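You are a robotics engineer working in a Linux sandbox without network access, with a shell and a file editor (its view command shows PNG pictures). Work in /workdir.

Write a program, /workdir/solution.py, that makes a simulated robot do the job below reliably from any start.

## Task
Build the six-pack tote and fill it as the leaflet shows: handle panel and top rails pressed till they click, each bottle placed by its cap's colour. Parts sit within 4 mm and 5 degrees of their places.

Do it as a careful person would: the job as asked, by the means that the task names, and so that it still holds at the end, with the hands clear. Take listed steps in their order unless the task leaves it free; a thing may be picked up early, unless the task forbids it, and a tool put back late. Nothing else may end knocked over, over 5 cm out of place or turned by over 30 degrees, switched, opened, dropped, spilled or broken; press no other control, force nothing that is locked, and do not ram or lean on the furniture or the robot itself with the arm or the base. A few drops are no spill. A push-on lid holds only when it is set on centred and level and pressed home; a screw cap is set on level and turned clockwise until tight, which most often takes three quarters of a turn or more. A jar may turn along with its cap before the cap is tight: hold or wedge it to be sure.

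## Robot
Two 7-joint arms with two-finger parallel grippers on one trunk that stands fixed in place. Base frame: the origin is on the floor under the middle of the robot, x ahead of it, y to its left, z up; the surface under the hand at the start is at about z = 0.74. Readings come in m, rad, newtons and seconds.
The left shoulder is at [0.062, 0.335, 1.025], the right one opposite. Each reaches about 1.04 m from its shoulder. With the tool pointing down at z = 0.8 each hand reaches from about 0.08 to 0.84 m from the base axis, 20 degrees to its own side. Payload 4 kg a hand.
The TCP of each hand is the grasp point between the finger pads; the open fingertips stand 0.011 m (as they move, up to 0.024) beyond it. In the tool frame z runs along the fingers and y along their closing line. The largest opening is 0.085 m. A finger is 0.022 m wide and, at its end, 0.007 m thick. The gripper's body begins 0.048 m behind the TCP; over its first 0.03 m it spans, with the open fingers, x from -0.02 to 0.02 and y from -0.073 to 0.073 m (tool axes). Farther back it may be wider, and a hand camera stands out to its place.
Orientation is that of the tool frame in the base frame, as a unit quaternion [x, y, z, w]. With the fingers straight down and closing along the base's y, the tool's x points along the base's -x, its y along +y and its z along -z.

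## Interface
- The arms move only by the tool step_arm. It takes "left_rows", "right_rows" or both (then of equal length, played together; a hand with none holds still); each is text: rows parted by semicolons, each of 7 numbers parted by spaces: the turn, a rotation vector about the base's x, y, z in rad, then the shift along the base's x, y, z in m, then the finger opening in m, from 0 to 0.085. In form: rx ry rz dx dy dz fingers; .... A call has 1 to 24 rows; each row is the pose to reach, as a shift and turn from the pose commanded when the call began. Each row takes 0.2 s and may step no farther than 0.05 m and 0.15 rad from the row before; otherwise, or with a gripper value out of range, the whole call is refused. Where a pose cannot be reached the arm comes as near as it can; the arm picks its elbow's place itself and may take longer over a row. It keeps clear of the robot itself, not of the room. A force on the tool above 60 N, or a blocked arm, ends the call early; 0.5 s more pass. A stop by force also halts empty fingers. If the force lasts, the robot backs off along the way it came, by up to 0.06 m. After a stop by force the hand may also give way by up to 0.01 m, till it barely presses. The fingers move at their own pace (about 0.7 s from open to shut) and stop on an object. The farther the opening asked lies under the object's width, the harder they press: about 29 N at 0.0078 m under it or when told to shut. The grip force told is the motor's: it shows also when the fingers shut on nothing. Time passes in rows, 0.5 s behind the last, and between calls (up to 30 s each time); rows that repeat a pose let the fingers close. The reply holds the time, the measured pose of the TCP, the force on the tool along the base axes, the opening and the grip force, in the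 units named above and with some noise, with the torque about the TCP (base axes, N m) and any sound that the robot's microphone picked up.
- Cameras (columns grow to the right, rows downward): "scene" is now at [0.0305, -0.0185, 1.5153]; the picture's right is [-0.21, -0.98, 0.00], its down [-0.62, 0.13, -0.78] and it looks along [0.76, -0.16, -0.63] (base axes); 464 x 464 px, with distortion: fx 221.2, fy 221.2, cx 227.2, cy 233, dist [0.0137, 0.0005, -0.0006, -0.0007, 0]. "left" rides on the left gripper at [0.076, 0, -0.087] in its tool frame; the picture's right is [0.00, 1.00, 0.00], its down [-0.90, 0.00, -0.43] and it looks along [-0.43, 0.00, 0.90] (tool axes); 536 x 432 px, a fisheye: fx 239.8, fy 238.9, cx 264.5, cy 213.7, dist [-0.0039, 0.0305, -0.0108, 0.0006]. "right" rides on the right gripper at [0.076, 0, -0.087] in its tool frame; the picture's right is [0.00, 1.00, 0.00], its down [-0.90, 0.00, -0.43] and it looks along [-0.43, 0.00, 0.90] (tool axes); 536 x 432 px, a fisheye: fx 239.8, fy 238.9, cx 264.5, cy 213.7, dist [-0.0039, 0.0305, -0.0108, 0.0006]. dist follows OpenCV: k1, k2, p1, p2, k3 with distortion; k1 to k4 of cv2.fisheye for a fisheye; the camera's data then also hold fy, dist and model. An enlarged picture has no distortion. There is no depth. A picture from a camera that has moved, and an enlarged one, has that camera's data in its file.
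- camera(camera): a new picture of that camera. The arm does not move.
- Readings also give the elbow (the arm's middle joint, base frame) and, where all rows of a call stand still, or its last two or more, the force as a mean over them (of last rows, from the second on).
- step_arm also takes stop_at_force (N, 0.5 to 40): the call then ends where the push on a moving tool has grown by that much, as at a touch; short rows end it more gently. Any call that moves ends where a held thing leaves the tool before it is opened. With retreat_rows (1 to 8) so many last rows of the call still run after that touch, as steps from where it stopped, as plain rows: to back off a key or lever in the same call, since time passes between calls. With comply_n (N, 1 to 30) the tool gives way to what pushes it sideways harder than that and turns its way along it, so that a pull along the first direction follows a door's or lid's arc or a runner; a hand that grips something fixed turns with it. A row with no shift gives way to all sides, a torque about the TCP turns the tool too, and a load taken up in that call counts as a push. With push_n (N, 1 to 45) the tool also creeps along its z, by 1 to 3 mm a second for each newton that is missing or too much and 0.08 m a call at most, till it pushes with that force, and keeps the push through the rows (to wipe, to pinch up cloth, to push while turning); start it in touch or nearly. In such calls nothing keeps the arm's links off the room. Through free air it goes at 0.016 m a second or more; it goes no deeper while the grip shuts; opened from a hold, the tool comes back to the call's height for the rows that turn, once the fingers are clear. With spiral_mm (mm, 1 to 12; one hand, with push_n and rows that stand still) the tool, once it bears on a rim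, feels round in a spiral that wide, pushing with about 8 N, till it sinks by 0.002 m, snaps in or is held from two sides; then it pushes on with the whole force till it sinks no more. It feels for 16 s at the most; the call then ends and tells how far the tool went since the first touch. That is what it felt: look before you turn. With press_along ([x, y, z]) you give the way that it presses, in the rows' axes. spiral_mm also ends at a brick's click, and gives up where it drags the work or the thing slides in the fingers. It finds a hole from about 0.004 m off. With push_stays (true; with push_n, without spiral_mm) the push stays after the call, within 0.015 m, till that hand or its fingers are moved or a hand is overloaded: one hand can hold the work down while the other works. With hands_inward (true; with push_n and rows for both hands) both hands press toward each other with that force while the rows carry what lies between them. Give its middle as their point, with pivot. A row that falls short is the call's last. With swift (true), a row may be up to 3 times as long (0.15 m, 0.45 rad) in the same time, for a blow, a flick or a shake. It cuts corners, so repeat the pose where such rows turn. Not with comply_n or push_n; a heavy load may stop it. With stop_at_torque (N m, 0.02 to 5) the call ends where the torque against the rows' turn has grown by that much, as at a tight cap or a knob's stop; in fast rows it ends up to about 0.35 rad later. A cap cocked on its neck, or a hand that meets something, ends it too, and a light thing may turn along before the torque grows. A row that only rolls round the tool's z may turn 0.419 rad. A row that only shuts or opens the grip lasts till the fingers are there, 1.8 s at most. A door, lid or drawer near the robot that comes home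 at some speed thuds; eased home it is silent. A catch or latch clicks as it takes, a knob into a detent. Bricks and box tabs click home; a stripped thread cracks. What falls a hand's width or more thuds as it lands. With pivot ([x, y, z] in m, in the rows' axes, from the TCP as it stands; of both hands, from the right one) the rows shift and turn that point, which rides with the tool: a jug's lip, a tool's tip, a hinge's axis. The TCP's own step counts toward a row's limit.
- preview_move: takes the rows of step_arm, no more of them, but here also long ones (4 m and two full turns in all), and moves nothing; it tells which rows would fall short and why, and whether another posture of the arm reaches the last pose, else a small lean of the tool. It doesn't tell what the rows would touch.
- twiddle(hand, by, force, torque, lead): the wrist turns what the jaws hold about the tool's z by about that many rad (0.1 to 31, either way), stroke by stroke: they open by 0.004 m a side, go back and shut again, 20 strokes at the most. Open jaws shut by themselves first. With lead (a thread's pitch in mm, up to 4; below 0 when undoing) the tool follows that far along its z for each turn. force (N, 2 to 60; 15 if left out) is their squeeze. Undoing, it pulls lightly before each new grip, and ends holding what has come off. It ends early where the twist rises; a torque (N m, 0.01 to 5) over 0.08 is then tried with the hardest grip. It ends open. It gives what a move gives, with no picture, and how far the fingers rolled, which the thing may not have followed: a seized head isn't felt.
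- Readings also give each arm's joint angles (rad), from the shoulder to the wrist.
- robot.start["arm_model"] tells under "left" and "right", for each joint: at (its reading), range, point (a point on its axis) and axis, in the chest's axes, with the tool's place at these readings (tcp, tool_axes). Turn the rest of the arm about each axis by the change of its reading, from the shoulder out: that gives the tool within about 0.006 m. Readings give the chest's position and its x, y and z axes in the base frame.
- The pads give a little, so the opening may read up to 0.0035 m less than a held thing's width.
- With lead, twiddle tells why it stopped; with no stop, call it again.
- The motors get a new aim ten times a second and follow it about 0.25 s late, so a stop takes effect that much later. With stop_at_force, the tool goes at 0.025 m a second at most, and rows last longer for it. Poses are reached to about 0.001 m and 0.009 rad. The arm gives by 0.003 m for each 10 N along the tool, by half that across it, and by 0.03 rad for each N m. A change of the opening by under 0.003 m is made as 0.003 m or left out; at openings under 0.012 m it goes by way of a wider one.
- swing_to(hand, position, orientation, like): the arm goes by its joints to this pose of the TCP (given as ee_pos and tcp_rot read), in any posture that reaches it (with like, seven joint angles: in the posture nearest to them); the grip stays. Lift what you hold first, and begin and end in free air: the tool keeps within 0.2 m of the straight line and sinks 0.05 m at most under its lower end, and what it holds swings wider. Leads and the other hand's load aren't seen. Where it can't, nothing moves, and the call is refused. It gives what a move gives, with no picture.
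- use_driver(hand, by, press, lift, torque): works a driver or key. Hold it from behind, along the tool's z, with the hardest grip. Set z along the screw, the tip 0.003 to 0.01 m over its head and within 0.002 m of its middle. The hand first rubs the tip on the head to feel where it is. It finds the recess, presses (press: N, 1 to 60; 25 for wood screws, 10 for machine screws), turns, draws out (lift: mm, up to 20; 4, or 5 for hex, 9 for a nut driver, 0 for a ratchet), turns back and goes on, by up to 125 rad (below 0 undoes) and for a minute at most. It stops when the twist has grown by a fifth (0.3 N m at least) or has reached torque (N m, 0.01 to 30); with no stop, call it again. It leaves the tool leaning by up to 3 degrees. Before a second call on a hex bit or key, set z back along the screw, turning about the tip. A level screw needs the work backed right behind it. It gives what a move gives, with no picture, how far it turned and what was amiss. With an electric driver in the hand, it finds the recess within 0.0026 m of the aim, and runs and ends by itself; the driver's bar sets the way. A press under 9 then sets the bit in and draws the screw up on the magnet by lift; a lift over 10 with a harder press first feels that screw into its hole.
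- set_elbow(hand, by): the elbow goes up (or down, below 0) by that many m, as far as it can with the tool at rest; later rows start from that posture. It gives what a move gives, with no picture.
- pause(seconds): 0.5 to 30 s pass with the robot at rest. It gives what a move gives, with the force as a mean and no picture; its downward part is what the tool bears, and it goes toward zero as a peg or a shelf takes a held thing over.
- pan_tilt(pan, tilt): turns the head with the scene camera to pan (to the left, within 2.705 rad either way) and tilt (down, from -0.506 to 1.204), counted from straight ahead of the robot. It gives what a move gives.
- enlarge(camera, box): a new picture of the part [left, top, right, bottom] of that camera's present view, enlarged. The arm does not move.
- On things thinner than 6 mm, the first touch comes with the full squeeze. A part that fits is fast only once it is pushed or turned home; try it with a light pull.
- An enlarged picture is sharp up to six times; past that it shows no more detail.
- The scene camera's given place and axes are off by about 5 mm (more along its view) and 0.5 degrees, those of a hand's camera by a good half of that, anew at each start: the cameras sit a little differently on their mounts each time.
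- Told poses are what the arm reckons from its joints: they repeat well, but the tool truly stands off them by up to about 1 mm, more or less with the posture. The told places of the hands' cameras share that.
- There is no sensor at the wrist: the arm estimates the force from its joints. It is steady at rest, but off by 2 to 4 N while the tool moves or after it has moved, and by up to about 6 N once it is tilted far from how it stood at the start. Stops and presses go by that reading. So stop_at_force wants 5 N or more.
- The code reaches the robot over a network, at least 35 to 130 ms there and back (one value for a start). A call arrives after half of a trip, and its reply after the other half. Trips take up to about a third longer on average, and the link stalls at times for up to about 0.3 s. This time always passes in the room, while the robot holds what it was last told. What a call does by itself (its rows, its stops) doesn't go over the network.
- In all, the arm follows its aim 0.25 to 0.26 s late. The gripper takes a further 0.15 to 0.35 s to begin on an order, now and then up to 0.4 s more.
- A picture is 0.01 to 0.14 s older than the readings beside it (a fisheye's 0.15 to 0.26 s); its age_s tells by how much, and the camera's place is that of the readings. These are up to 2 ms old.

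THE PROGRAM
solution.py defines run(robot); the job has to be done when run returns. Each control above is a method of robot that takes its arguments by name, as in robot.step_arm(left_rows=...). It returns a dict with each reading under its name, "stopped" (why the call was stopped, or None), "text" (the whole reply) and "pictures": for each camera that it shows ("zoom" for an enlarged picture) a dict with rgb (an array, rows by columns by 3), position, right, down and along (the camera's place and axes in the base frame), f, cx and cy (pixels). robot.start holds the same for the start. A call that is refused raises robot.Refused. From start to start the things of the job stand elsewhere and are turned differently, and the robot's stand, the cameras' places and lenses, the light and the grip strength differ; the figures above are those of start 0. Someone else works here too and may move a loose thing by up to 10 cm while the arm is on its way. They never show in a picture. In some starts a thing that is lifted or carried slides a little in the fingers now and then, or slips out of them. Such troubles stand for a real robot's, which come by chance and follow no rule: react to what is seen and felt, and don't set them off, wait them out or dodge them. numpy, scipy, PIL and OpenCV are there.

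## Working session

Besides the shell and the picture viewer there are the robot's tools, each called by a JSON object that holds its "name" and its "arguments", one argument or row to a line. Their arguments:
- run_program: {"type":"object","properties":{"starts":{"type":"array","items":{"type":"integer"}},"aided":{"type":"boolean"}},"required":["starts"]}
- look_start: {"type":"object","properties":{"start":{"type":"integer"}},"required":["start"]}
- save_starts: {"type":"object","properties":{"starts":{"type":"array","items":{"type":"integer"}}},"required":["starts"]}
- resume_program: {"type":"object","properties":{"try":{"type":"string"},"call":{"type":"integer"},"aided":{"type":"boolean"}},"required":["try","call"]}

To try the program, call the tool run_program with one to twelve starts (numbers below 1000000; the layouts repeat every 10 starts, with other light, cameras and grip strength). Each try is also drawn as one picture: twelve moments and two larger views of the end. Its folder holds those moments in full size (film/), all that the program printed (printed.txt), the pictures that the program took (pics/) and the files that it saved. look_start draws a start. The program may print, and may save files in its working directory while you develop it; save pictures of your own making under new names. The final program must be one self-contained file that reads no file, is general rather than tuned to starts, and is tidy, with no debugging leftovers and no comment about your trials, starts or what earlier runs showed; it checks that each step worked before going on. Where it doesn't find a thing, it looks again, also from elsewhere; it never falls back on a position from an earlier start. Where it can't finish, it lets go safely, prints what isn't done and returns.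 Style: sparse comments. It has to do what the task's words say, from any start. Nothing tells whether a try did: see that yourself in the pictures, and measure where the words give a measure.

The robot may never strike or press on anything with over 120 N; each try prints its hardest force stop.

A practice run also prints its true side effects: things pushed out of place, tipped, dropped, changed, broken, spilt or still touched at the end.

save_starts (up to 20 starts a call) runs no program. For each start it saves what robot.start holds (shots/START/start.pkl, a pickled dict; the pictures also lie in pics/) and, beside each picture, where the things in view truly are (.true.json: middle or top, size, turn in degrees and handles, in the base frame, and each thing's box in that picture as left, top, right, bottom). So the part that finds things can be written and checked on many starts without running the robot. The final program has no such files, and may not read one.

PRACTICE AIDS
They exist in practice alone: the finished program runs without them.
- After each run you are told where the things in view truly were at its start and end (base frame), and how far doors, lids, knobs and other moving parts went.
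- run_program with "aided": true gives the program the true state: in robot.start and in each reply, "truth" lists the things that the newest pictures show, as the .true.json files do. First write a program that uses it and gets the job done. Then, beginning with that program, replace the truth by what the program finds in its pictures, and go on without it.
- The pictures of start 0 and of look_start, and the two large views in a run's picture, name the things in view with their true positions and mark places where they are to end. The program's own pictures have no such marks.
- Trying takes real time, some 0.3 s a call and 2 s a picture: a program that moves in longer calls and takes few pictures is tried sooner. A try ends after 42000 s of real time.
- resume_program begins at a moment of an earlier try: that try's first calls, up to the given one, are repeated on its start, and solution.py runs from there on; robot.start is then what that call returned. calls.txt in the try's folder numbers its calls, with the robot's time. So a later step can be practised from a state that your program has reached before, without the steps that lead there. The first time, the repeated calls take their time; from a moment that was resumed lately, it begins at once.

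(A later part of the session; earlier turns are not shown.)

{"name": "run_program", "arguments": {
  "starts": [30,32,71,77,79,38,83,84,85,86,88,82]
}}

```text
start 30: the program ran to its end; ended at 2011 s after 1296 calls; force stops 0; side effects: none; picture: runs/025_start30/film.png
truly, at the start (base frame, m): tote floor middle [0.705, -0.185, 0.748], turned -93.0 degrees; end panel middle [0.626, 0.095, 0.806], turned -79.0 degrees; cross divider middle [0.641, 0.02, 0.787], turned 11.0 degrees; end panel middle [0.618, 0.132, 0.806], turned -79.0 degrees; cross divider middle [0.633, 0.057, 0.787], turned 11.0 degrees; plain slat middle [0.75, -0.377, 0.762], turned 5.0 degrees; plain slat middle [0.753, -0.411, 0.762], turned 5.0 degrees; name slat middle [0.756, -0.445, 0.762], turned 5.0 degrees; name slat middle [0.759, -0.479, 0.762], turned 5.0 degrees; plain slat middle [0.762, -0.513, 0.762], turned 5.0 degrees; plain slat middle [0.765, -0.547, 0.762], turned 5.0 degrees; yellow-capped bottle middle [0.605, 0.323, 0.853], turned -170.0 degrees; red-capped bottle middle [0.695, 0.334, 0.853], turned -82.0 degrees; blue-capped bottle middle [0.883, 0.147, 0.853], turned 87.0 degrees; yellow-capped bottle middle [0.715, -0.686, 0.853], turned -84.0 degrees; red-capped bottle middle [0.828, -0.679, 0.853], turned 117.0 degrees
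truly, at the end (base frame, m): tote floor middle [0.608, -0.156, 0.748], turned -94.0 degrees; end panel middle [0.615, -0.048, 0.804], turned 86.0 degrees; cross divider middle [0.606, -0.19, 0.785], turned -4.0 degrees; end panel middle [0.601, -0.263, 0.804], turned -93.0 degrees; cross divider middle [0.61, -0.121, 0.785], turned -4.0 degrees; plain slat middle [0.537, -0.151, 0.772], turned 86.0 degrees; name slat middle [0.679, -0.16, 0.804], turned 86.0 degrees; name slat middle [0.537, -0.151, 0.804], turned 86.0 degrees; plain slat middle [0.537, -0.152, 0.835], turned 86.0 degrees; plain slat middle [0.679, -0.16, 0.835], turned 86.0 degrees; yellow-capped bottle middle [0.578, -0.084, 0.869], turned -173.0 degrees; red-capped bottle middle [0.571, -0.153, 0.869], turned -117.0 degrees; blue-capped bottle middle [0.567, -0.222, 0.869], turned 83.0 degrees; yellow-capped bottle middle [0.649, -0.089, 0.869], turned 2.0 degrees; red-capped bottle middle [0.644, -0.159, 0.869], turned 142.0 degrees; blue-capped bottle middle [0.64, -0.228, 0.869], turned -64.0 degrees

start 32: the program ran to its end; ended at 1830 s after 1174 calls; force stops 0; side effects: none; picture: runs/025_start32/film.png
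truly, at the start (base frame, m): tote floor middle [0.709, -0.131, 0.748], turned -96.0 degrees; end panel middle [0.661, 0.135, 0.806], turned -91.0 degrees; cross divider middle [0.659, 0.059, 0.787], turned -1.0 degrees; end panel middle [0.662, 0.173, 0.806], turned -91.0 degrees; cross divider middle [0.66, 0.097, 0.787], turned -1.0 degrees; plain slat middle [0.664, -0.353, 0.762], turned 27.0 degrees; plain slat middle [0.679, -0.384, 0.762], turned 27.0 degrees; name slat middle [0.694, -0.414, 0.762], turned 27.0 degrees; name slat middle [0.71, -0.444, 0.762], turned 27.0 degrees; plain slat middle [0.725, -0.475, 0.762], turned 27.0 degrees; plain slat middle [0.74, -0.505, 0.762], turned 27.0 degrees; yellow-capped bottle middle [0.6, 0.298, 0.853], turned -28.0 degrees; red-capped bottle middle [0.761, 0.382, 0.853], turned -63.0 degrees; blue-capped bottle middle [0.921, 0.286, 0.853], turned -67.0 degrees; yellow-capped bottle middle [0.74, -0.607, 0.853], turned 91.0 degrees; red-capped bottle middle [0.942, -0.589, 0.853], turned 135.0 degrees
truly, at the end (base frame, m): tote floor middle [0.619, -0.12, 0.748], turned -96.0 degrees; end panel middle [0.63, -0.013, 0.804], turned 84.0 degrees; cross divider middle [0.622, -0.086, 0.785], turned -6.0 degrees; end panel middle [0.608, -0.228, 0.804], turned -96.0 degrees; cross divider middle [0.615, -0.155, 0.785], turned -6.0 degrees; plain slat middle [0.548, -0.112, 0.772], turned 84.0 degrees; name slat middle [0.548, -0.113, 0.804], turned 84.0 degrees; plain slat middle [0.689, -0.128, 0.835], turned 84.0 degrees; plain slat middle [0.548, -0.112, 0.835], turned 84.0 degrees; yellow-capped bottle middle [0.589, -0.047, 0.869], turned -34.0 degrees; red-capped bottle middle [0.654, -0.123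, 0.869], turned -54.0 degrees; blue-capped bottle middle [0.575, -0.186, 0.869], turned -55.0 degrees; yellow-capped bottle middle [0.663, -0.055, 0.869], turned 160.0 degrees; red-capped bottle middle [0.584, -0.118, 0.869], turned 144.0 degrees; blue-capped bottle middle [0.648, -0.193, 0.869], turned -120.0 degrees; handle panel middle [0.619, -0.12, 0.853], turned -96.0 degrees

start 71: the program ran to its end; ended at 1772 s after 1170 calls; force stops 0; side effects: none; picture: runs/025_start71/film.png
truly, at the start (base frame, m): tote floor middle [0.719, -0.164, 0.748], turned -85.0 degrees; end panel middle [0.69, 0.112, 0.806], turned -78.0 degrees; cross divider middle [0.705, 0.038, 0.787], turned 12.0 degrees; end panel middle [0.682, 0.149, 0.806], turned -78.0 degrees; cross divider middle [0.697, 0.075, 0.787], turned 12.0 degrees; plain slat middle [0.622, -0.354, 0.762], turned 20.0 degrees; plain slat middle [0.634, -0.386, 0.762], turned 20.0 degrees; name slat middle [0.646, -0.418, 0.762], turned 20.0 degrees; name slat middle [0.657, -0.45, 0.762], turned 20.0 degrees; plain slat middle [0.669, -0.482, 0.762], turned 20.0 degrees; plain slat middle [0.681, -0.514, 0.762], turned 20.0 degrees; yellow-capped bottle middle [0.569, 0.32, 0.853], turned -101.0 degrees; red-capped bottle middle [0.689, 0.312, 0.853], turned -66.0 degrees; blue-capped bottle middle [0.895, 0.358, 0.853], turned 170.0 degrees; yellow-capped bottle middle [0.664, -0.604, 0.853], turned 84.0 degrees; red-capped bottle middle [0.862, -0.667, 0.853], turned 110.0 degrees
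truly, at the end (base frame, m): tote floor middle [0.625, -0.152, 0.748], turned -84.0 degrees; end panel middle [0.613, -0.045, 0.804], turned 96.0 degrees; cross divider middle [0.628, -0.187, 0.785], turned 6.0 degrees; end panel middle [0.636, -0.26, 0.804], turned -84.0 degrees; cross divider middle [0.621, -0.117, 0.785], turned 6.0 degrees; plain slat middle [0.554, -0.159, 0.772], turned 96.0 degrees; name slat middle [0.554, -0.159, 0.804], turned 96.0 degrees; plain slat middle [0.695, -0.145, 0.835], turned 96.0 degrees; plain slat middle [0.554, -0.16, 0.835], turned 96.0 degrees; yellow-capped bottle middle [0.581, -0.085, 0.869], turned -80.0 degrees; red-capped bottle middle [0.66, -0.148, 0.869], turned -120.0 degrees; blue-capped bottle middle [0.597, -0.225, 0.869], turned 146.0 degrees; yellow-capped bottle middle [0.654, -0.079, 0.869], turned -180.0 degrees; red-capped bottle middle [0.59, -0.155, 0.869], turned 116.0 degrees; blue-capped bottle middle [0.668, -0.218, 0.869], turned 121.0 degrees; handle panel middle [0.625, -0.152, 0.853], turned -84.0 degrees

start 77: the program ran to its end; ended at 1830 s after 1143 calls; force stops 0; side effects: none; picture: runs/025_start77/film.png
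truly, at the start (base frame, m): tote floor middle [0.747, -0.148, 0.748], turned -95.0 degrees; end panel middle [0.674, 0.111, 0.806], turned -75.0 degrees; cross divider middle [0.693, 0.037, 0.787], turned 15.0 degrees; end panel middle [0.664, 0.148, 0.806], turned -75.0 degrees; cross divider middle [0.683, 0.074, 0.787], turned 15.0 degrees; plain slat middle [0.794, -0.349, 0.762], turned -21.0 degrees; plain slat middle [0.782, -0.381, 0.762], turned -21.0 degrees; name slat middle [0.77, -0.413, 0.762], turned -21.0 degrees; name slat middle [0.758, -0.445, 0.762], turned -21.0 degrees; plain slat middle [0.746, -0.477, 0.762], turned -21.0 degrees; plain slat middle [0.733, -0.508, 0.762], turned -21.0 degrees; yellow-capped bottle middle [0.614, 0.316, 0.853], turned 98.0 degrees; red-capped bottle middle [0.7, 0.289, 0.853], turned -102.0 degrees; blue-capped bottle middle [0.909, 0.249, 0.853], turned -120.0 degrees; yellow-capped bottle middle [0.708, -0.612, 0.853], turned -80.0 degrees; red-capped bottle middle [0.938, -0.55, 0.853], turned -44.0 degrees
truly, at the end (base frame, m): tote floor middle [0.613, -0.159, 0.748], turned -95.0 degrees; end panel middle [0.622, -0.051, 0.804], turned 85.0 degrees; cross divider middle [0.61, -0.194, 0.785], turned -5.0 degrees; end panel middle [0.603, -0.266, 0.804], turned -95.0 degrees; cross divider middle [0.615, -0.124, 0.785], turned -5.0 degrees; plain slat middle [0.542, -0.152, 0.835], turned 85.0 degrees; plain slat middle [0.683, -0.164, 0.835], turned 85.0 degrees; name slat middle [0.542, -0.152, 0.804], turned 85.0 degrees; name slat middle [0.683, -0.165, 0.804], turned 85.0 degrees; plain slat middle [0.542, -0.152, 0.772], turned 85.0 degrees; yellow-capped bottle middle [0.583, -0.086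, 0.869], turned 93.0 degrees; red-capped bottle middle [0.649, -0.162, 0.869], turned -77.0 degrees; blue-capped bottle middle [0.571, -0.224, 0.869], turned -80.0 degrees; yellow-capped bottle middle [0.656, -0.092, 0.869], turned 5.0 degrees; red-capped bottle middle [0.578, -0.157, 0.869], turned -34.0 degrees; blue-capped bottle middle [0.642, -0.232, 0.869], turned -69.0 degrees

start 79: the program ran to its end; ended at 1981 s after 1331 calls; force stops 0; side effects: none; picture: runs/025_start79/film.png
truly, at the start (base frame, m): tote floor middle [0.696, -0.142, 0.748], turned 89.0 degrees; end panel middle [0.675, 0.141, 0.806], turned -93.0 degrees; cross divider middle [0.671, 0.065, 0.787], turned -3.0 degrees; end panel middle [0.677, 0.179, 0.806], turned -93.0 degrees; cross divider middle [0.673, 0.103, 0.787], turned -3.0 degrees; plain slat middle [0.676, -0.329, 0.762], turned 4.0 degrees; plain slat middle [0.679, -0.362, 0.762], turned 4.0 degrees; name slat middle [0.681, -0.396, 0.762], turned 4.0 degrees; name slat middle [0.684, -0.43, 0.762], turned 4.0 degrees; plain slat middle [0.686, -0.464, 0.762], turned 4.0 degrees; plain slat middle [0.689, -0.498, 0.762], turned 4.0 degrees; yellow-capped bottle middle [0.591, 0.328, 0.853], turned -100.0 degrees; red-capped bottle middle [0.717, 0.331, 0.853], turned -103.0 degrees; blue-capped bottle middle [0.909, 0.335, 0.853], turned -165.0 degrees; yellow-capped bottle middle [0.697, -0.641, 0.853], turned 49.0 degrees; red-capped bottle middle [0.9, -0.706, 0.853], turned 59.0 degrees
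truly, at the end (base frame, m): tote floor middle [0.617, -0.135, 0.748], turned 89.0 degrees; end panel middle [0.618, -0.027, 0.804], turned 89.0 degrees; cross divider middle [0.617, -0.099, 0.785], turned -1.0 degrees; end panel middle [0.616, -0.243, 0.804], turned -91.0 degrees; cross divider middle [0.616, -0.169, 0.785], turned -1.0 degrees; plain slat middle [0.546, -0.133, 0.772], turned 89.0 degrees; name slat middle [0.546, -0.133, 0.804], turned 89.0 degrees; plain slat middle [0.688, -0.135, 0.835], turned 89.0 degrees; plain slat middle [0.546, -0.133, 0.835], turned 89.0 degrees; yellow-capped bottle middle [0.582, -0.064, 0.869], turned -100.0 degrees; red-capped bottle middle [0.653, -0.134, 0.869], turned -74.0 degrees; blue-capped bottle middle [0.581, -0.203, 0.869], turned -121.0 degrees; yellow-capped bottle middle [0.654, -0.065, 0.869], turned 138.0 degrees; red-capped bottle middle [0.581, -0.135, 0.869], turned 88.0 degrees; blue-capped bottle middle [0.653, -0.204, 0.869], turned -142.0 degrees; handle panel middle [0.617, -0.135, 0.853], turned -91.0 degrees

start 38: the program ran to its end; ended at 2115 s after 1355 calls; force stops 0; side effects: none; picture: runs/025_start38/film.png
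truly, at the start (base frame, m): tote floor middle [0.732, -0.17, 0.748], turned -89.0 degrees; end panel middle [0.675, 0.102, 0.806], turned -102.0 degrees; cross divider middle [0.659, 0.028, 0.787], turned -12.0 degrees; end panel middle [0.683, 0.14, 0.806], turned -102.0 degrees; cross divider middle [0.667, 0.065, 0.787], turned -12.0 degrees; plain slat middle [0.655, -0.351, 0.762], turned -5.0 degrees; plain slat middle [0.652, -0.385, 0.762], turned -5.0 degrees; name slat middle [0.649, -0.419, 0.762], turned -5.0 degrees; name slat middle [0.646, -0.453, 0.762], turned -5.0 degrees; plain slat middle [0.643, -0.487, 0.762], turned -5.0 degrees; plain slat middle [0.64, -0.521, 0.762], turned -5.0 degrees; yellow-capped bottle middle [0.568, 0.401, 0.853], turned -113.0 degrees; red-capped bottle middle [0.629, 0.301, 0.853], turned -9.0 degrees; blue-capped bottle middle [0.844, 0.285, 0.853], turned 76.0 degrees; yellow-capped bottle middle [0.707, -0.618, 0.853], turned -85.0 degrees; red-capped bottle middle [0.851, -0.599, 0.853], turned -65.0 degrees
truly, at the end (base frame, m): tote floor middle [0.614, -0.167, 0.748], turned -89.0 degrees; end panel middle [0.611, -0.059, 0.804], turned 91.0 degrees; cross divider middle [0.614, -0.202, 0.785], turned 1.0 degrees; end panel middle [0.616, -0.276, 0.804], turned -89.0 degrees; cross divider middle [0.613, -0.133, 0.785], turned 1.0 degrees; plain slat middle [0.543, -0.169, 0.772], turned 91.0 degrees; name slat middle [0.543, -0.169, 0.804], turned 91.0 degrees; plain slat middle [0.685, -0.166, 0.835], turned 91.0 degrees; plain slat middle [0.543, -0.169, 0.835], turned 91.0 degrees; yellow-capped bottle middle [0.577, -0.097, 0.869], turned -96.0 degrees; red-capped bottle middle [0.651,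 -0.167, 0.869], turned -69.0 degrees; blue-capped bottle middle [0.579, -0.239, 0.869], turned 107.0 degrees; yellow-capped bottle middle [0.648, -0.097, 0.869], turned 6.0 degrees; red-capped bottle middle [0.579, -0.169, 0.869], turned -61.0 degrees; blue-capped bottle middle [0.652, -0.236, 0.869], turned 105.0 degrees; handle panel middle [0.614, -0.167, 0.853], turned -89.0 degrees

start 83: the program ran to its end; ended at 1719 s after 1095 calls; force stops 0; side effects: none; picture: runs/025_start83/film.png
truly, at the start (base frame, m): tote floor middle [0.72, -0.15, 0.748], turned -90.0 degrees; end panel middle [0.656, 0.132, 0.806], turned -102.0 degrees; cross divider middle [0.641, 0.058, 0.787], turned -12.0 degrees; end panel middle [0.664, 0.17, 0.806], turned -102.0 degrees; cross divider middle [0.648, 0.095, 0.787], turned -12.0 degrees; plain slat middle [0.736, -0.332, 0.762], turned 17.0 degrees; plain slat middle [0.747, -0.365, 0.762], turned 17.0 degrees; name slat middle [0.757, -0.397, 0.762], turned 17.0 degrees; name slat middle [0.767, -0.429, 0.762], turned 17.0 degrees; plain slat middle [0.777, -0.462, 0.762], turned 17.0 degrees; plain slat middle [0.787, -0.494, 0.762], turned 17.0 degrees; yellow-capped bottle middle [0.615, 0.392, 0.853], turned -91.0 degrees; red-capped bottle middle [0.695, 0.297, 0.853], turned -102.0 degrees; blue-capped bottle middle [0.864, 0.395, 0.853], turned 6.0 degrees; yellow-capped bottle middle [0.663, -0.592, 0.853], turned 15.0 degrees; red-capped bottle middle [0.862, -0.641, 0.853], turned -166.0 degrees
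truly, at the end (base frame, m): tote floor middle [0.627, -0.134, 0.748], turned -90.0 degrees; end panel middle [0.627, -0.026, 0.804], turned 90.0 degrees; cross divider middle [0.626, -0.169, 0.785], turned 0.0 degrees; end panel middle [0.627, -0.242, 0.804], turned -90.0 degrees; cross divider middle [0.626, -0.099, 0.785], turned 0.0 degrees; plain slat middle [0.556, -0.134, 0.772], turned 90.0 degrees; name slat middle [0.698, -0.133, 0.804], turned 90.0 degrees; name slat middle [0.556, -0.134, 0.804], turned 90.0 degrees; plain slat middle [0.698, -0.134, 0.835], turned 90.0 degrees; plain slat middle [0.556, -0.134, 0.835], turned 90.0 degrees; yellow-capped bottle middle [0.59, -0.064, 0.869], turned -149.0 degrees; red-capped bottle middle [0.59, -0.133, 0.869], turned -133.0 degrees; blue-capped bottle middle [0.591, -0.202, 0.869], turned -26.0 degrees; yellow-capped bottle middle [0.664, -0.064, 0.869], turned 105.0 degrees; red-capped bottle middle [0.664, -0.134, 0.869], turned -107.0 degrees; blue-capped bottle middle [0.663, -0.203, 0.869], turned -114.0 degrees

start 84: the program ran to its end; ended at 1821 s after 1167 calls; force stops 0; side effects: none; picture: runs/025_start84/film.png
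truly, at the start (base frame, m): tote floor middle [0.74, -0.193, 0.748], turned -94.0 degrees; end panel middle [0.619, 0.064, 0.806], turned -92.0 degrees; cross divider middle [0.617, -0.012, 0.787], turned -2.0 degrees; end panel middle [0.62, 0.102, 0.806], turned -92.0 degrees; cross divider middle [0.618, 0.026, 0.787], turned -2.0 degrees; plain slat middle [0.692, -0.356, 0.762], turned 2.0 degrees; plain slat middle [0.693, -0.39, 0.762], turned 2.0 degrees; name slat middle [0.694, -0.424, 0.762], turned 2.0 degrees; name slat middle [0.695, -0.458, 0.762], turned 2.0 degrees; plain slat middle [0.696, -0.492, 0.762], turned 2.0 degrees; plain slat middle [0.697, -0.526, 0.762], turned 2.0 degrees; yellow-capped bottle middle [0.595, 0.276, 0.853], turned -117.0 degrees; red-capped bottle middle [0.689, 0.308, 0.853], turned -100.0 degrees; blue-capped bottle middle [0.803, 0.237, 0.853], turned 63.0 degrees; yellow-capped bottle middle [0.622, -0.591, 0.853], turned -88.0 degrees; red-capped bottle middle [0.904, -0.665, 0.853], turned 40.0 degrees
truly, at the end (base frame, m): tote floor middle [0.614, -0.183, 0.748], turned -94.0 degrees; end panel middle [0.622, -0.075, 0.804], turned 86.0 degrees; cross divider middle [0.616, -0.148, 0.785], turned -4.0 degrees; end panel middle [0.606, -0.291, 0.804], turned -94.0 degrees; cross divider middle [0.611, -0.218, 0.785], turned -4.0 degrees; plain slat middle [0.543, -0.177, 0.835], turned 86.0 degrees; name slat middle [0.543, -0.178, 0.804], turned 86.0 degrees; plain slat middle [0.543, -0.178, 0.772], turned 86.0 degrees; plain slat middle [0.684, -0.187, 0.835], turned 86.0 degrees; yellow-capped bottle middle [0.583, -0.111, 0.869], turned -167.0 degrees; red-capped bottle middle [0.649, -0.186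, 0.869], turned -150.0 degrees; blue-capped bottle middle [0.573, -0.25, 0.869], turned 88.0 degrees; yellow-capped bottle middle [0.656, -0.115, 0.869], turned 12.0 degrees; red-capped bottle middle [0.579, -0.181, 0.869], turned 65.0 degrees; blue-capped bottle middle [0.645, -0.255, 0.869], turned 36.0 degrees; handle panel middle [0.614, -0.183, 0.853], turned -94.0 degrees

start 85: the program ran to its end; ended at 2250 s after 1466 calls; force stops 0; side effects: none; picture: runs/025_start85/film.png
truly, at the start (base frame, m): tote floor middle [0.712, -0.169, 0.748], turned -91.0 degrees; end panel middle [0.714, 0.12, 0.806], turned -87.0 degrees; cross divider middle [0.718, 0.045, 0.787], turned 3.0 degrees; end panel middle [0.711, 0.158, 0.806], turned -87.0 degrees; cross divider middle [0.716, 0.083, 0.787], turned 3.0 degrees; plain slat middle [0.668, -0.367, 0.762], turned 16.0 degrees; plain slat middle [0.677, -0.399, 0.762], turned 16.0 degrees; name slat middle [0.686, -0.432, 0.762], turned 16.0 degrees; name slat middle [0.695, -0.465, 0.762], turned 16.0 degrees; plain slat middle [0.704, -0.498, 0.762], turned 16.0 degrees; plain slat middle [0.714, -0.53, 0.762], turned 16.0 degrees; yellow-capped bottle middle [0.568, 0.308, 0.853], turned 148.0 degrees; red-capped bottle middle [0.752, 0.312, 0.853], turned 154.0 degrees; blue-capped bottle middle [0.902, 0.304, 0.853], turned -15.0 degrees; yellow-capped bottle middle [0.707, -0.638, 0.853], turned -70.0 degrees; red-capped bottle middle [0.89, -0.6, 0.853], turned -133.0 degrees
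truly, at the end (base frame, m): tote floor middle [0.62, -0.167, 0.748], turned -94.0 degrees; end panel middle [0.627, -0.059, 0.804], turned 86.0 degrees; cross divider middle [0.617, -0.202, 0.785], turned -4.0 degrees; end panel middle [0.613, -0.275, 0.804], turned -94.0 degrees; cross divider middle [0.622, -0.132, 0.785], turned -4.0 degrees; plain slat middle [0.549, -0.162, 0.772], turned 86.0 degrees; name slat middle [0.691, -0.171, 0.804], turned 86.0 degrees; name slat middle [0.549, -0.162, 0.804], turned 86.0 degrees; plain slat middle [0.691, -0.171, 0.835], turned 86.0 degrees; plain slat middle [0.549, -0.162, 0.835], turned 86.0 degrees; yellow-capped bottle middle [0.587, -0.096, 0.869], turned 98.0 degrees; red-capped bottle middle [0.657, -0.169, 0.869], turned 165.0 degrees; blue-capped bottle middle [0.579, -0.232, 0.869], turned -51.0 degrees; yellow-capped bottle middle [0.661, -0.1, 0.869], turned 16.0 degrees; red-capped bottle middle [0.584, -0.166, 0.869], turned -137.0 degrees; blue-capped bottle middle [0.651, -0.239, 0.869], turned -52.0 degrees

start 86: the program ran to its end; ended at 1812 s after 1191 calls; force stops 0; side effects: none; picture: runs/025_start86/film.png
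truly, at the start (base frame, m): tote floor middle [0.733, -0.151, 0.748], turned -90.0 degrees; end panel middle [0.72, 0.088, 0.806], turned -93.0 degrees; cross divider middle [0.716, 0.012, 0.787], turned -3.0 degrees; end panel middle [0.722, 0.126, 0.806], turned -93.0 degrees; cross divider middle [0.718, 0.05, 0.787], turned -3.0 degrees; plain slat middle [0.723, -0.31, 0.762], turned 1.0 degrees; plain slat middle [0.723, -0.344, 0.762], turned 1.0 degrees; name slat middle [0.724, -0.378, 0.762], turned 1.0 degrees; name slat middle [0.724, -0.412, 0.762], turned 1.0 degrees; plain slat middle [0.724, -0.446, 0.762], turned 1.0 degrees; plain slat middle [0.725, -0.48, 0.762], turned 1.0 degrees; yellow-capped bottle middle [0.602, 0.361, 0.853], turned -152.0 degrees; red-capped bottle middle [0.713, 0.268, 0.853], turned 153.0 degrees; blue-capped bottle middle [0.949, 0.232, 0.853], turned -177.0 degrees; yellow-capped bottle middle [0.685, -0.607, 0.853], turned -58.0 degrees; red-capped bottle middle [0.89, -0.555, 0.853], turned 22.0 degrees
truly, at the end (base frame, m): tote floor middle [0.616, -0.151, 0.748], turned -90.0 degrees; end panel middle [0.616, -0.043, 0.804], turned 90.0 degrees; cross divider middle [0.616, -0.116, 0.785], turned 0.0 degrees; end panel middle [0.617, -0.259, 0.804], turned -90.0 degrees; cross divider middle [0.616, -0.186, 0.785], turned 0.0 degrees; plain slat middle [0.545, -0.151, 0.772], turned 90.0 degrees; name slat middle [0.545, -0.152, 0.804], turned 90.0 degrees; plain slat middle [0.687, -0.151, 0.835], turned 90.0 degrees; plain slat middle [0.545, -0.151, 0.835], turned 90.0 degrees; yellow-capped bottle middle [0.58, -0.082, 0.869], turned -136.0 degrees; red-capped bottle middle [0.652, -0.15, 0.869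], turned 108.0 degrees; blue-capped bottle middle [0.58, -0.221, 0.869], turned -176.0 degrees; yellow-capped bottle middle [0.652, -0.08, 0.869], turned 33.0 degrees; red-capped bottle middle [0.582, -0.152, 0.869], turned 8.0 degrees; blue-capped bottle middle [0.653, -0.22, 0.869], turned -134.0 degrees; handle panel middle [0.616, -0.151, 0.853], turned -90.0 degrees

start 88: the program ran to its end; ended at 1936 s after 1259 calls; force stops 0; side effects: none; picture: runs/025_start88/film.png
truly, at the start (base frame, m): tote floor middle [0.732, -0.17, 0.748], turned -89.0 degrees; end panel middle [0.675, 0.102, 0.806], turned -102.0 degrees; cross divider middle [0.659, 0.028, 0.787], turned -12.0 degrees; end panel middle [0.683, 0.14, 0.806], turned -102.0 degrees; cross divider middle [0.667, 0.065, 0.787], turned -12.0 degrees; plain slat middle [0.655, -0.351, 0.762], turned -5.0 degrees; plain slat middle [0.652, -0.385, 0.762], turned -5.0 degrees; name slat middle [0.649, -0.419, 0.762], turned -5.0 degrees; name slat middle [0.646, -0.453, 0.762], turned -5.0 degrees; plain slat middle [0.643, -0.487, 0.762], turned -5.0 degrees; plain slat middle [0.64, -0.521, 0.762], turned -5.0 degrees; yellow-capped bottle middle [0.568, 0.401, 0.853], turned -113.0 degrees; red-capped bottle middle [0.629, 0.301, 0.853], turned -9.0 degrees; blue-capped bottle middle [0.844, 0.285, 0.853], turned 76.0 degrees; yellow-capped bottle middle [0.707, -0.618, 0.853], turned -85.0 degrees; red-capped bottle middle [0.851, -0.599, 0.853], turned -65.0 degrees
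truly, at the end (base frame, m): tote floor middle [0.61, -0.169, 0.748], turned -88.0 degrees; end panel middle [0.607, -0.061, 0.804], turned 92.0 degrees; cross divider middle [0.611, -0.204, 0.785], turned 1.0 degrees; end panel middle [0.613, -0.277, 0.804], turned -88.0 degrees; cross divider middle [0.609, -0.134, 0.785], turned 2.0 degrees; plain slat middle [0.539, -0.172, 0.835], turned 92.0 degrees; name slat middle [0.539, -0.171, 0.804], turned 92.0 degrees; plain slat middle [0.539, -0.171, 0.772], turned 92.0 degrees; plain slat middle [0.681, -0.168, 0.835], turned 92.0 degrees; yellow-capped bottle middle [0.572, -0.1, 0.869], turned -96.0 degrees; red-capped bottle middle [0.574, -0.169, 0.869], turned 23.0 degrees; blue-capped bottle middle [0.576, -0.239, 0.869], turned 108.0 degrees; yellow-capped bottle middle [0.645, -0.1, 0.869], turned 7.0 degrees; red-capped bottle middle [0.646, -0.168, 0.869], turned -63.0 degrees; blue-capped bottle middle [0.649, -0.238, 0.869], turned 106.0 degrees; handle panel middle [0.61, -0.169, 0.853], turned -88.0 degrees

start 82: the program ran to its end; ended at 1818 s after 1167 calls; force stops 0; side effects: none; picture: runs/025_start82/film.png
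truly, at the start (base frame, m): tote floor middle [0.709, -0.131, 0.748], turned -96.0 degrees; end panel middle [0.661, 0.135, 0.806], turned -91.0 degrees; cross divider middle [0.659, 0.059, 0.787], turned -1.0 degrees; end panel middle [0.662, 0.173, 0.806], turned -91.0 degrees; cross divider middle [0.66, 0.097, 0.787], turned -1.0 degrees; plain slat middle [0.664, -0.353, 0.762], turned 27.0 degrees; plain slat middle [0.679, -0.384, 0.762], turned 27.0 degrees; name slat middle [0.694, -0.414, 0.762], turned 27.0 degrees; name slat middle [0.71, -0.444, 0.762], turned 27.0 degrees; plain slat middle [0.725, -0.475, 0.762], turned 27.0 degrees; plain slat middle [0.74, -0.505, 0.762], turned 27.0 degrees; yellow-capped bottle middle [0.6, 0.298, 0.853], turned -28.0 degrees; red-capped bottle middle [0.761, 0.382, 0.853], turned -63.0 degrees; blue-capped bottle middle [0.921, 0.286, 0.853], turned -67.0 degrees; yellow-capped bottle middle [0.74, -0.607, 0.853], turned 91.0 degrees; red-capped bottle middle [0.942, -0.589, 0.853], turned 135.0 degrees
truly, at the end (base frame, m): tote floor middle [0.626, -0.121, 0.748], turned -95.0 degrees; end panel middle [0.636, -0.013, 0.804], turned 85.0 degrees; cross divider middle [0.629, -0.086, 0.785], turned -5.0 degrees; end panel middle [0.616, -0.228, 0.804], turned -95.0 degrees; cross divider middle [0.623, -0.155, 0.785], turned -5.0 degrees; plain slat middle [0.555, -0.114, 0.772], turned 85.0 degrees; name slat middle [0.555, -0.115, 0.804], turned 85.0 degrees; plain slat middle [0.696, -0.127, 0.835], turned 85.0 degrees; plain slat middle [0.555, -0.114, 0.835], turned 85.0 degrees; yellow-capped bottle middle [0.597, -0.048, 0.869], turned -34.0 degrees; red-capped bottle middle [0.662, -0.124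, 0.869], turned -99.0 degrees; blue-capped bottle middle [0.584, -0.185, 0.869], turned -72.0 degrees; yellow-capped bottle middle [0.668, -0.055, 0.869], turned 161.0 degrees; red-capped bottle middle [0.59, -0.116, 0.869], turned 145.0 degrees; blue-capped bottle middle [0.655, -0.194, 0.869], turned -119.0 degrees; handle panel middle [0.626, -0.121, 0.853], turned -95.0 degrees
```

```bash
cd /workdir; for s in 30 32 71 77 79 38 83 84 85 86 88 82; do echo "== $s"; grep -E "AGAIN|DROP|MOVED|TROUBLE|Traceback|missed|near|gauge|tamped|DONE|hunted|CAP|TRACKED|MEET|DRAG|PICK|DIRECT|no grip" runs/025_start$s/notes.txt | cut -c1-150; grep -c -i "snap\|click" runs/025_start$s/notes.txt; done
```

```text
== 30
  55   91 MOVED leaflet False 0.72 [860.0 -210.0 740.0|0.00 0.00 0.00] [1029.9 -156.8 740.7|0.06 -0.06 0.33]
 288  402 AGAIN the end panel does not go in
 469  654 MOVED top rail False 0.71 [818.6 -178.5 740.3|-0.00 -0.00 -18.70] [807.5 -174.6 740.3|-0.00 0.00 -18.71]
 643  918 DROP name slat [758.5 -480.7 775.8|0.44 -0.06 -175.43] 0.00
 643  918 AGAIN the name slat has slipped in the fingers
 675 1003 TRACKED name slat [758.1 -480.7 747.3|2.24 -0.22 -175.95] [-24.51]
 676 1003 DIRECT right 1.00
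 687 1036 DROP name slat [757.8 -479.6 773.9|1.79 0.07 -175.84] 0.00
 687 1036 AGAIN the name slat has slipped in the fingers
 707 1073 TRACKED name slat [757.1 -479.6 747.3|2.05 -0.37 -176.17] [-16.66]
 708 1073 DIRECT right 1.05
 720 1098 gauge [ 0.71  0.22  0.08  0.93 -0.22 -0.26]
1295 2009 DONE
3
== 32
  63   93 MOVED leaflet False 0.69 [854.0 -150.0 740.0|0.00 0.00 0.00] [979.9 -68.3 741.6|-0.18 -0.11 5.91]
 400  618 DROP plain slat [665.4 -353.8 811.6|0.66 -0.11 -153.37] 0.00
 400  618 AGAIN the plain slat has slipped in the fingers
 417  654 TRACKED plain slat [668.5 -354.1 745.6|1.97 -0.13 -153.22] [42.1]
 418  654 DIRECT right 1.38
 430  677 gauge [ 0.1   1.52  0.79  1.98  0.16 -0.07]
1014 1570 near [-33.64   9.65   0.  ] (np.float64(0.7217711576803834), np.float64(0.1926512856283783))
1119 1733 near [-4.99  0.29  0.  ] (np.float64(1.3033715533121868), np.float64(0.3353349934169296))
1173 1828 DONE
3
== 71
  60   94 MOVED leaflet False 0.65 [860.0 -150.0 740.0|0.00 0.00 0.00] [983.7 -71.6 740.4|-0.07 -0.02 -10.31]
1009 1501 near [-9.23  3.84  0.  ] (np.float64(1.4175744531037962), np.float64(0.16886383994959453))
1169 1771 DONE
3
== 77
 986 1562 near [-14.53   3.73   0.  ] (np.float64(1.2881669889940306), np.float64(0.1449135673008001))
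1142 1828 DONE
3
== 79
1149 1674 near [-27.35  12.34   0.  ] (np.float64(0.957607752796095), np.float64(0.31786767079438116))
1254 1844 DROP blue-capped bottle [907.4 333.1 767.9|0.03 0.18 0.35] 28.10
1254 1844 AGAIN the blue-capped bottle has slipped in the fingers
1257 1846 gauge [ 2.11  0.24 -5.76  0.44 -0.92 -0.  ]
1263 1855 AGAIN the blue-capped bottle keeps sliding
1330 1979 DONE
3
== 38
  62   91 MOVED leaflet False 0.61 [824.0 -126.0 740.0|0.00 0.00 0.00] [934.5 -115.9 740.3|-0.03 -0.06 3.51]
  66   91 MOVED leaflet False 0.69 [934.5 -115.9 740.3|-0.03 -0.06 3.51] [939.5 -115.2 741.1|-0.17 -0.15 2.90]
 167  278 DROP top rail [537.4 141.2 770.8|-0.00 -0.01 84.43] 0.00
 167  278 AGAIN the top rail has slipped in the fingers
 187  316 TRACKED top rail [537.6 140.7 739.8|-0.49 0.16 84.21] [95.85]
1144 1777 AGAIN the blue-capped bottle does not go in
1354 2113 DONE
3
== 83
 605  943 AGAIN the right arm has flipped over
 821 1274 near [-4.65  1.83  0.  ] (np.float64(0.6600971797440609), np.float64(0.3383051717108863))
1094 1718 DONE
3
== 84
1018 1576 near [-18.61   7.33   0.  ] (np.float64(0.7689259717802573), np.float64(0.20735065765635027))
1166 1819 DONE
3
== 85
  60   88 MOVED leaflet False 0.54 [842.0 -144.0 740.0|0.00 0.00 0.00] [984.7 -119.7 741.1|-0.03 -0.09 -3.11]
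  76  113 AGAIN the top rail was not where it had been
 505  771 gauge [  1.1    1.08 -18.21   0.44   0.08  -0.23]
 505  771 AGAIN the handle panel is not seen over the tote
 505  771 MEET left 2.88 [696.8 -382.5 916.5|-100.97 48.25 -22.91] [749.6 -175.5 890.0|120.06 41.00 33.85] [690.4 -224.5 950.4|137.47 14.73 68.52] Fal
 516  791 gauge [16.95  1.    0.06  0.33 -5.01  0.36]
 516  791 MEET left 2.85 [708.2 -261.7 966.4|-112.67 67.06 -9.75] [665.8 -52.6 933.2|137.82 57.30 68.37] [654.2 -147.4 1027.2|-157.79 -17.93 -82.52] F
 521  802 gauge [ 1.85 -1.5  -0.7  -0.23 -0.19 -0.23]
 526  808 gauge [-2.83  1.16  0.97 -0.04  0.12 -0.21]
 536  824 gauge [ 0.86  0.19  0.17 -0.05 -0.42 -0.08]
 536  824 MEET right -0.09 [706.7 -256.2 965.1|-112.67 67.06 -9.75] [652.9 -142.0 1026.0|-157.75 -18.27 -82.84] [667.1 -58.0 934.4|142.97 53.32 73.48]
 541  828 gauge [-1.29  0.39  0.16  0.08  0.07 -0.21]
 545  834 gauge [ 0.44  0.05 -0.36  0.33  0.51 -0.06]
 555  849 gauge [ 4.66  0.05 -0.1   0.22 -0.86 -0.59]
 671 1028 tamped 0.07 0.03 [ 0.14  0.02 -0.98]
1205 1828 DROP blue-capped bottle [573.2 -636.9 768.6|0.13 0.17 0.18] 28.70
1205 1828 AGAIN the blue-capped bottle has slipped in the fingers
1208 1829 gauge [ 1.57  0.3  -7.95  0.05 -0.51 -0.  ]
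1213 1838 AGAIN the blue-capped bottle keeps sliding
1273 1926 near [-4.76  1.54  0.  ] (np.float64(0.8806727064165489), np.float64(0.6223410343932456))
1393 2108 DROP blue-capped bottle [901.5 303.6 770.4|0.26 -0.10 0.14] 27.60
1393 2108 AGAIN the blue-capped bottle has slipped in the fingers
1396 2109 gauge [ -1.76  -0.26 -14.2   -0.11  -0.02   0.01]
1402 2129 AGAIN the blue-capped bottle keeps sliding
1465 2248 DONE
3
== 86
  53   88 MOVED leaflet False 0.61 [872.0 -126.0 740.0|0.00 0.00 0.00] [989.2 -28.1 740.4|0.01 -0.03 -1.44]
1036 1554 near [-9.66  2.58  0.  ] (np.float64(1.1723659449555197), np.float64(0.17949677548230206))
1139 1722 near [-9.93  1.16  0.  ] (np.float64(0.3491096487175799), np.float64(0.12528641224039835))
1190 1810 DONE
3
== 88
1258 1934 DONE
3
== 82
 562  864 tamped 0.07 -0.04 [-0.5  -0.71 -0.09]
1009 1555 near [-33.63   9.68   0.  ] (np.float64(1.2766350687360075), np.float64(0.515104229140956))
1166 1816 DONE
3
```

View /workdir/runs/025_start85/film.png

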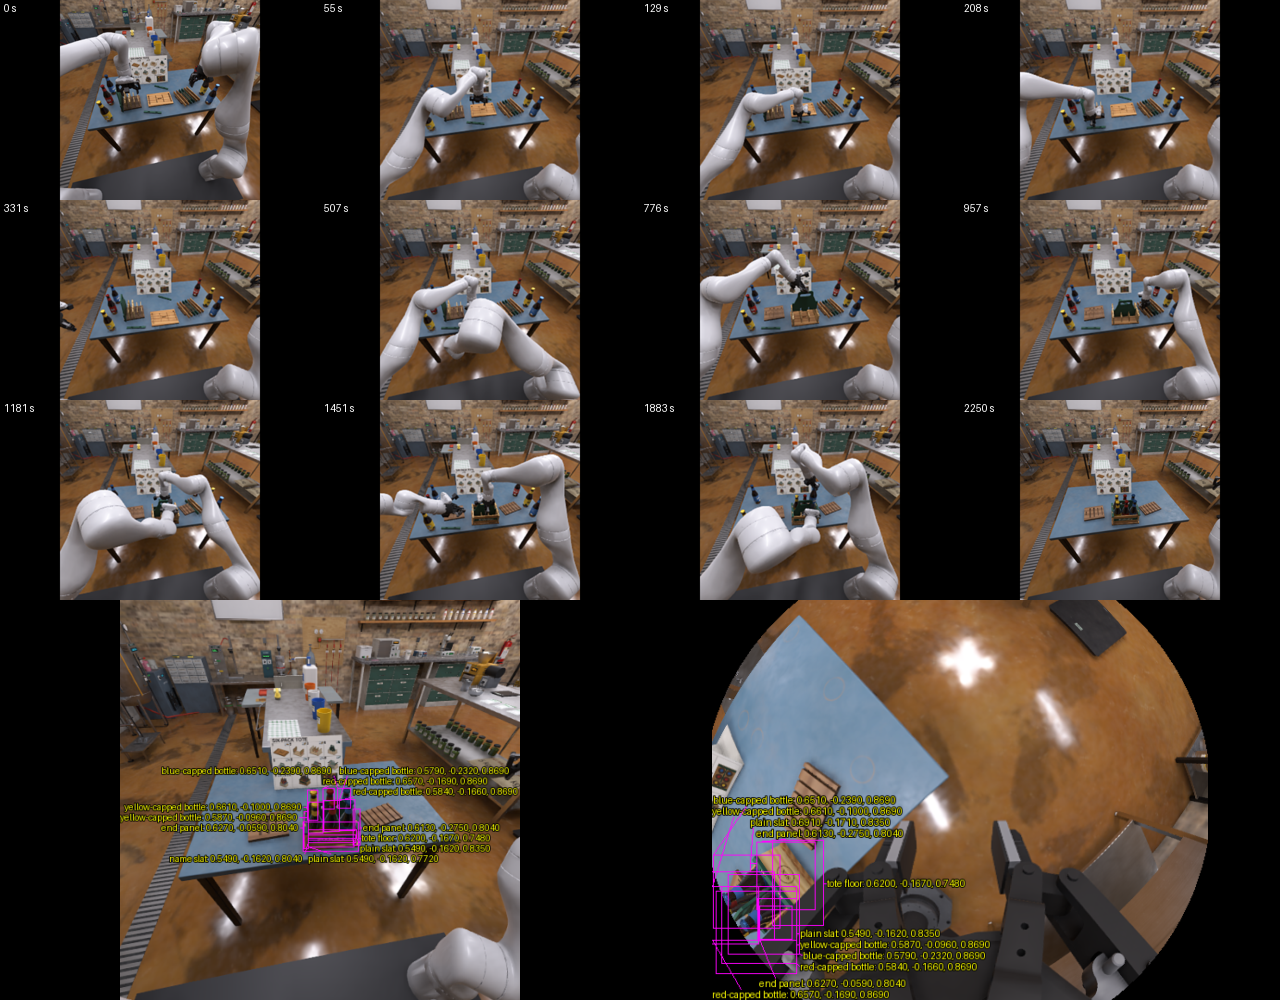

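```bash
cd /workdir; awk '$1>=235 && $1<=330' runs/025_start30/notes.txt | grep -v "TEXT stops" | cut -c1-170; echo; awk '$1>=1075 && $1<=1175' runs/025_start38/notes.txt | grep -v "TEXT stops" | cut -c1-170; echo;  awk '$1>=585 && $1<=625' runs/025_start83/notes.txt | grep -v "TEXT stops" | cut -c1-170
```

```text
 236  355 sight 0.94 490 0.88 305 [ 0.11  0.09 -0.   -0.01  0.    0.  ] [ 0.21  0.12 -0.13  0.04  0.08  0.11]
 243  362 sight 0.99 725 0.93 450 [ 0.11 -0.31  0.02 -0.01  0.   -0.02] [-0.1  -0.14  0.49  0.02 -0.15 -0.09]
 248  371 STOP in row 5 (left hand): the force on the tool changed by as much as w
 248  371 down [ 0.06  0.37 10.73  0.06  0.1   0.08] [-0.8  0.6 -1.1]
 251  371 sight 0.94 549 0.88 297 [-0.07  0.33 -0.02 -0.01 -0.01  0.04] [ 0.08  0.06 -0.09 -0.02 -0.16  0.04]
 251  371 seat 0.49 10.95
 255  372 sight 0.92 492 0.90 306 [-0.07 -0.    0.01 -0.   -0.   -0.03] [ 0.03  0.05 -0.09  0.04  0.21 -0.04]
 262  379 sight 0.97 701 0.92 447 [ 0.1  -0.5   0.09 -0.02  0.01 -0.02] [ 0.12 -0.07  0.26 -0.03  0.1  -0.03]
 265  384 STOP in row 5 (left hand): the force on the tool changed by as much as w
 265  384 down [ 1.18  0.43 11.2   0.19 -0.25  0.12] [-0.5  1.  -1.4]
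 268  384 sight 0.95 564 0.87 304 [-0.19  0.42 -0.   -0.   -0.01  0.05] [-0.36  0.01 -0.32  0.01 -0.08 -0.03]
 268  384 seat 1.10 11.47
 272  386 sight 0.94 500 0.84 312 [ 0.26 -0.19  0.04 -0.01 -0.    0.01] [ 0.29  0.11  0.23  0.06  0.03 -0.  ]
 279  392 sight 0.96 592 0.92 470 [-0.14 -0.31  0.02  0.01 -0.    0.03] [-0.06  0.    0.4  -0.07  0.15  0.11]
 284  401 STOP in row 5 (left hand): the force on the tool changed by as much as w
 284  401 down [ 0.1  -0.81 11.17 -0.13 -0.11 -0.01] [-0.9  1.2 -1. ]
 287  401 sight 0.94 567 0.84 304 [ 0.02  0.57  0.01 -0.   -0.   -0.04] [-0.01 -0.22 -0.52 -0.   -0.01 -0.02]
 287  401 seat 1.66 10.84
 288  402 STATE e1
 288  402 AGAIN the end panel does not go in
 289  404 watch [673.5 -356.9 831.1|180.00 -50.00 100.00]
 293  407 sight 0.95 427 0.91 285 [ 0.13 -0.08 -0.03 -0.    0.   -0.  ] [ 0.67  0.01  0.57 -1.31  0.28  0.01]
 300  414 sight 0.98 557 0.93 458 [-0.09 -0.46 -0.05  0.02  0.01  0.02] [-0.33 -0.13  0.35 -0.39 -0.1  -0.03]
 305  422 down [-0.35  0.31  0.2   0.08 -0.14  0.05] [ 0.   1.7 -1.9]
 308  422 sight 0.93 692 0.91 269 [-0.1   0.21 -0.02  0.01  0.    0.02] [-0.11  0.21 -0.19 -0.15  0.04  0.  ]
 308  422 seat 0.69 0.15
 313  426 sight 0.92 482 0.91 233 [ 0.18  0.09  0.   -0.    0.01 -0.  ] [-0.05  0.05 -0.49  0.23  0.21  0.03]
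 313  426 CHECK end panel [-0.68  0.03 -0.5   0.16  0.11  0.07]
 313  426 STATE 2
 322  444 PLAN divider right -0.76 [630.2 18.4 818.7|179.99 -0.03 11.26] [596.7 -190.2 816.7|179.93 -0.04 -3.70]
 327  452 approach divider 0.94 0.95 [ 0.79 -0.8   0.14  0.15 -0.02 -0.02]
 330  457 took 5.90 32.40 [-0.84  0.03 -0.53 -0.12 -0.28  0.22]

1081 1692 sight 0.83 816 0.85 110 [-0.28 -0.15  0.02  0.01  0.01  0.07] [-0.15  0.23 -0.07 -0.26  0.39 -0.  ]
1087 1706 down [ 0.1  -1.81  0.49 -0.27 -0.09 -0.02] [-0.9 -0.8 -4.5]
1090 1706 sight 0.82 958 0.80 54 [ 0.23  0.04 -0.01  0.01 -0.   -0.08] [ 0.52  0.52  0.31 -0.02 -1.05 -0.  ]
1090 1706 seat 4.38 1.46
1094 1710 sight 0.81 921 0.84 145 [-0.02  0.22 -0.01  0.01 -0.    0.04] [-0.53 -0.42 -0.54  0.28  0.71  0.  ]
1099 1714 sight 0.83 881 0.86 84 [-0.6  -0.22 -0.03  0.01  0.02  0.06] [ 0.29 -0.43 -0.19 -0.12  0.28 -0.  ]
1102 1724 down [ 0.01  0.3   0.03 -0.06  0.07 -0.14] [-1.2 -0.6 -2.6]
1105 1724 sight 0.82 969 0.77 53 [ 0.46 -0.03 -0.01  0.01 -0.   -0.1 ] [ 0.04  0.44  0.48 -0.07 -1.15 -0.  ]
1105 1724 seat 3.71 1.15
1109 1728 sight 0.82 924 0.85 145 [ 0.06  0.22 -0.    0.   -0.    0.03] [-0.04 -0.06 -0.38  0.19  0.91 -0.  ]
1116 1735 sight 0.83 832 0.85 114 [-0.22 -0.09 -0.   -0.    0.01  0.05] [-0.34 -0.21  0.34 -0.08  0.18  0.  ]
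1122 1750 down [ 0.02  0.18  0.49  0.05 -0.07  0.17] [ 0.1 -0.9 -1.9]
1125 1750 sight 0.81 970 0.77 54 [ 0.21 -0.01  0.    0.01 -0.   -0.08] [ 0.53  0.36  0.11 -0.2  -0.95  0.  ]
1125 1750 seat 3.80 1.19
1129 1754 sight 0.82 927 0.85 145 [ 0.13  0.24  0.    0.   -0.    0.06] [-0.46 -0.12 -0.34  0.38  0.73  0.  ]
1136 1761 sight 0.83 904 0.86 87 [-0.65 -0.14 -0.04 -0.    0.02  0.03] [ 0.22 -0.1  -0.22 -0.28  0.35  0.  ]
1140 1772 down [-0.94  0.77  0.37  0.22  0.32 -0.27] [-0.4  0.6 -3.5]
1143 1772 sight 0.81 979 0.80 53 [ 0.56 -0.07 -0.    0.   -0.   -0.1 ] [ 0.23  0.24  0.51 -0.03 -1.17 -0.  ]
1143 1772 seat 3.04 1.35
1144 1777 STATE e3
1144 1777 AGAIN the blue-capped bottle does not go in
1145 1778 watch [529.7 -193.9 934.7|180.00 -65.00 -20.00]
1149 1780 sight 0.82 930 0.88 149 [ 0.1   0.24 -0.01  0.01 -0.01  0.09] [-0.63  0.53  0.18  0.3   0.71  0.  ]
1155 1786 sight 0.83 911 0.86 88 [-0.62 -0.2  -0.04  0.    0.01  0.02] [ 0.1  -0.94 -0.52 -0.25  0.3   0.  ]
1161 1801 down [0.22 0.02 0.29 0.01 0.05 0.31] [-1.4 -2.7 -3.2]
1164 1801 sight 0.83 996 0.80 57 [ 0.48 -0.1  -0.02  0.   -0.01 -0.11] [ 0.17  0.25  0.26 -0.18 -1.07 -0.  ]
1164 1801 seat 3.90 1.14
1168 1805 sight 0.81 950 0.86 143 [ 0.17  0.22 -0.01 -0.   -0.    0.06] [ 0.07 -0.23 -0.23  0.38  0.77  0.  ]
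1175 1812 sight 0.84 911 0.86 88 [-0.76 -0.08 -0.03 -0.    0.01  0.04] [-0.08 -0.27 -0.41 -0.24  0.33  0.  ]

 585  908 sight 0.87 1024 0.96 137 [ 0.26  0.13  0.05 -0.01 -0.01 -0.05] [ 0.   -0.05 -0.56  0.42  0.22 -0.04]
 585  908 seat 0.94 -0.44
 590  911 sight 0.86 1259 0.95 198 [ 0.23 -0.07  0.05 -0.02  0.01  0.03] [-0.    0.47 -0.03  1.15  0.16  0.14]
 590  911 CHECK name slat [ 0.71  0.82 -1.04  2.05  0.39  0.13]
 590  911 STATE 9
 594  924 PLAN plain slat right 0.97 [746.9 -477.7 783.2|179.99 -49.86 16.57] [697.6 -165.4 857.9|-179.82 -50.02 89.87]
 605  943 STATE e1
 605  943 AGAIN the right arm has flipped over
 606  943 PLAN plain slat right 0.86 [739.2 -480.0 783.2|179.99 -49.86 16.57] [697.6 -173.4 857.9|-179.82 -50.02 89.87]
 614  955 approach plain slat 0.94 0.99 [-3.25  1.28 -0.11  0.38  0.03  0.34]
 617  961 took 6.00 39.50 [-0.15  0.38 -0.63  0.08 -0.06  0.13]
 619  966 watch [636.6 -17.0 1016.6|180.00 -35.00 -40.00]
 623  973 sight 0.86 1464 0.97 178 [-1.59  0.21 -0.08  0.02 -0.03  0.05] [ 3.81  0.72  1.86  0.73  0.11 -0.33]
```

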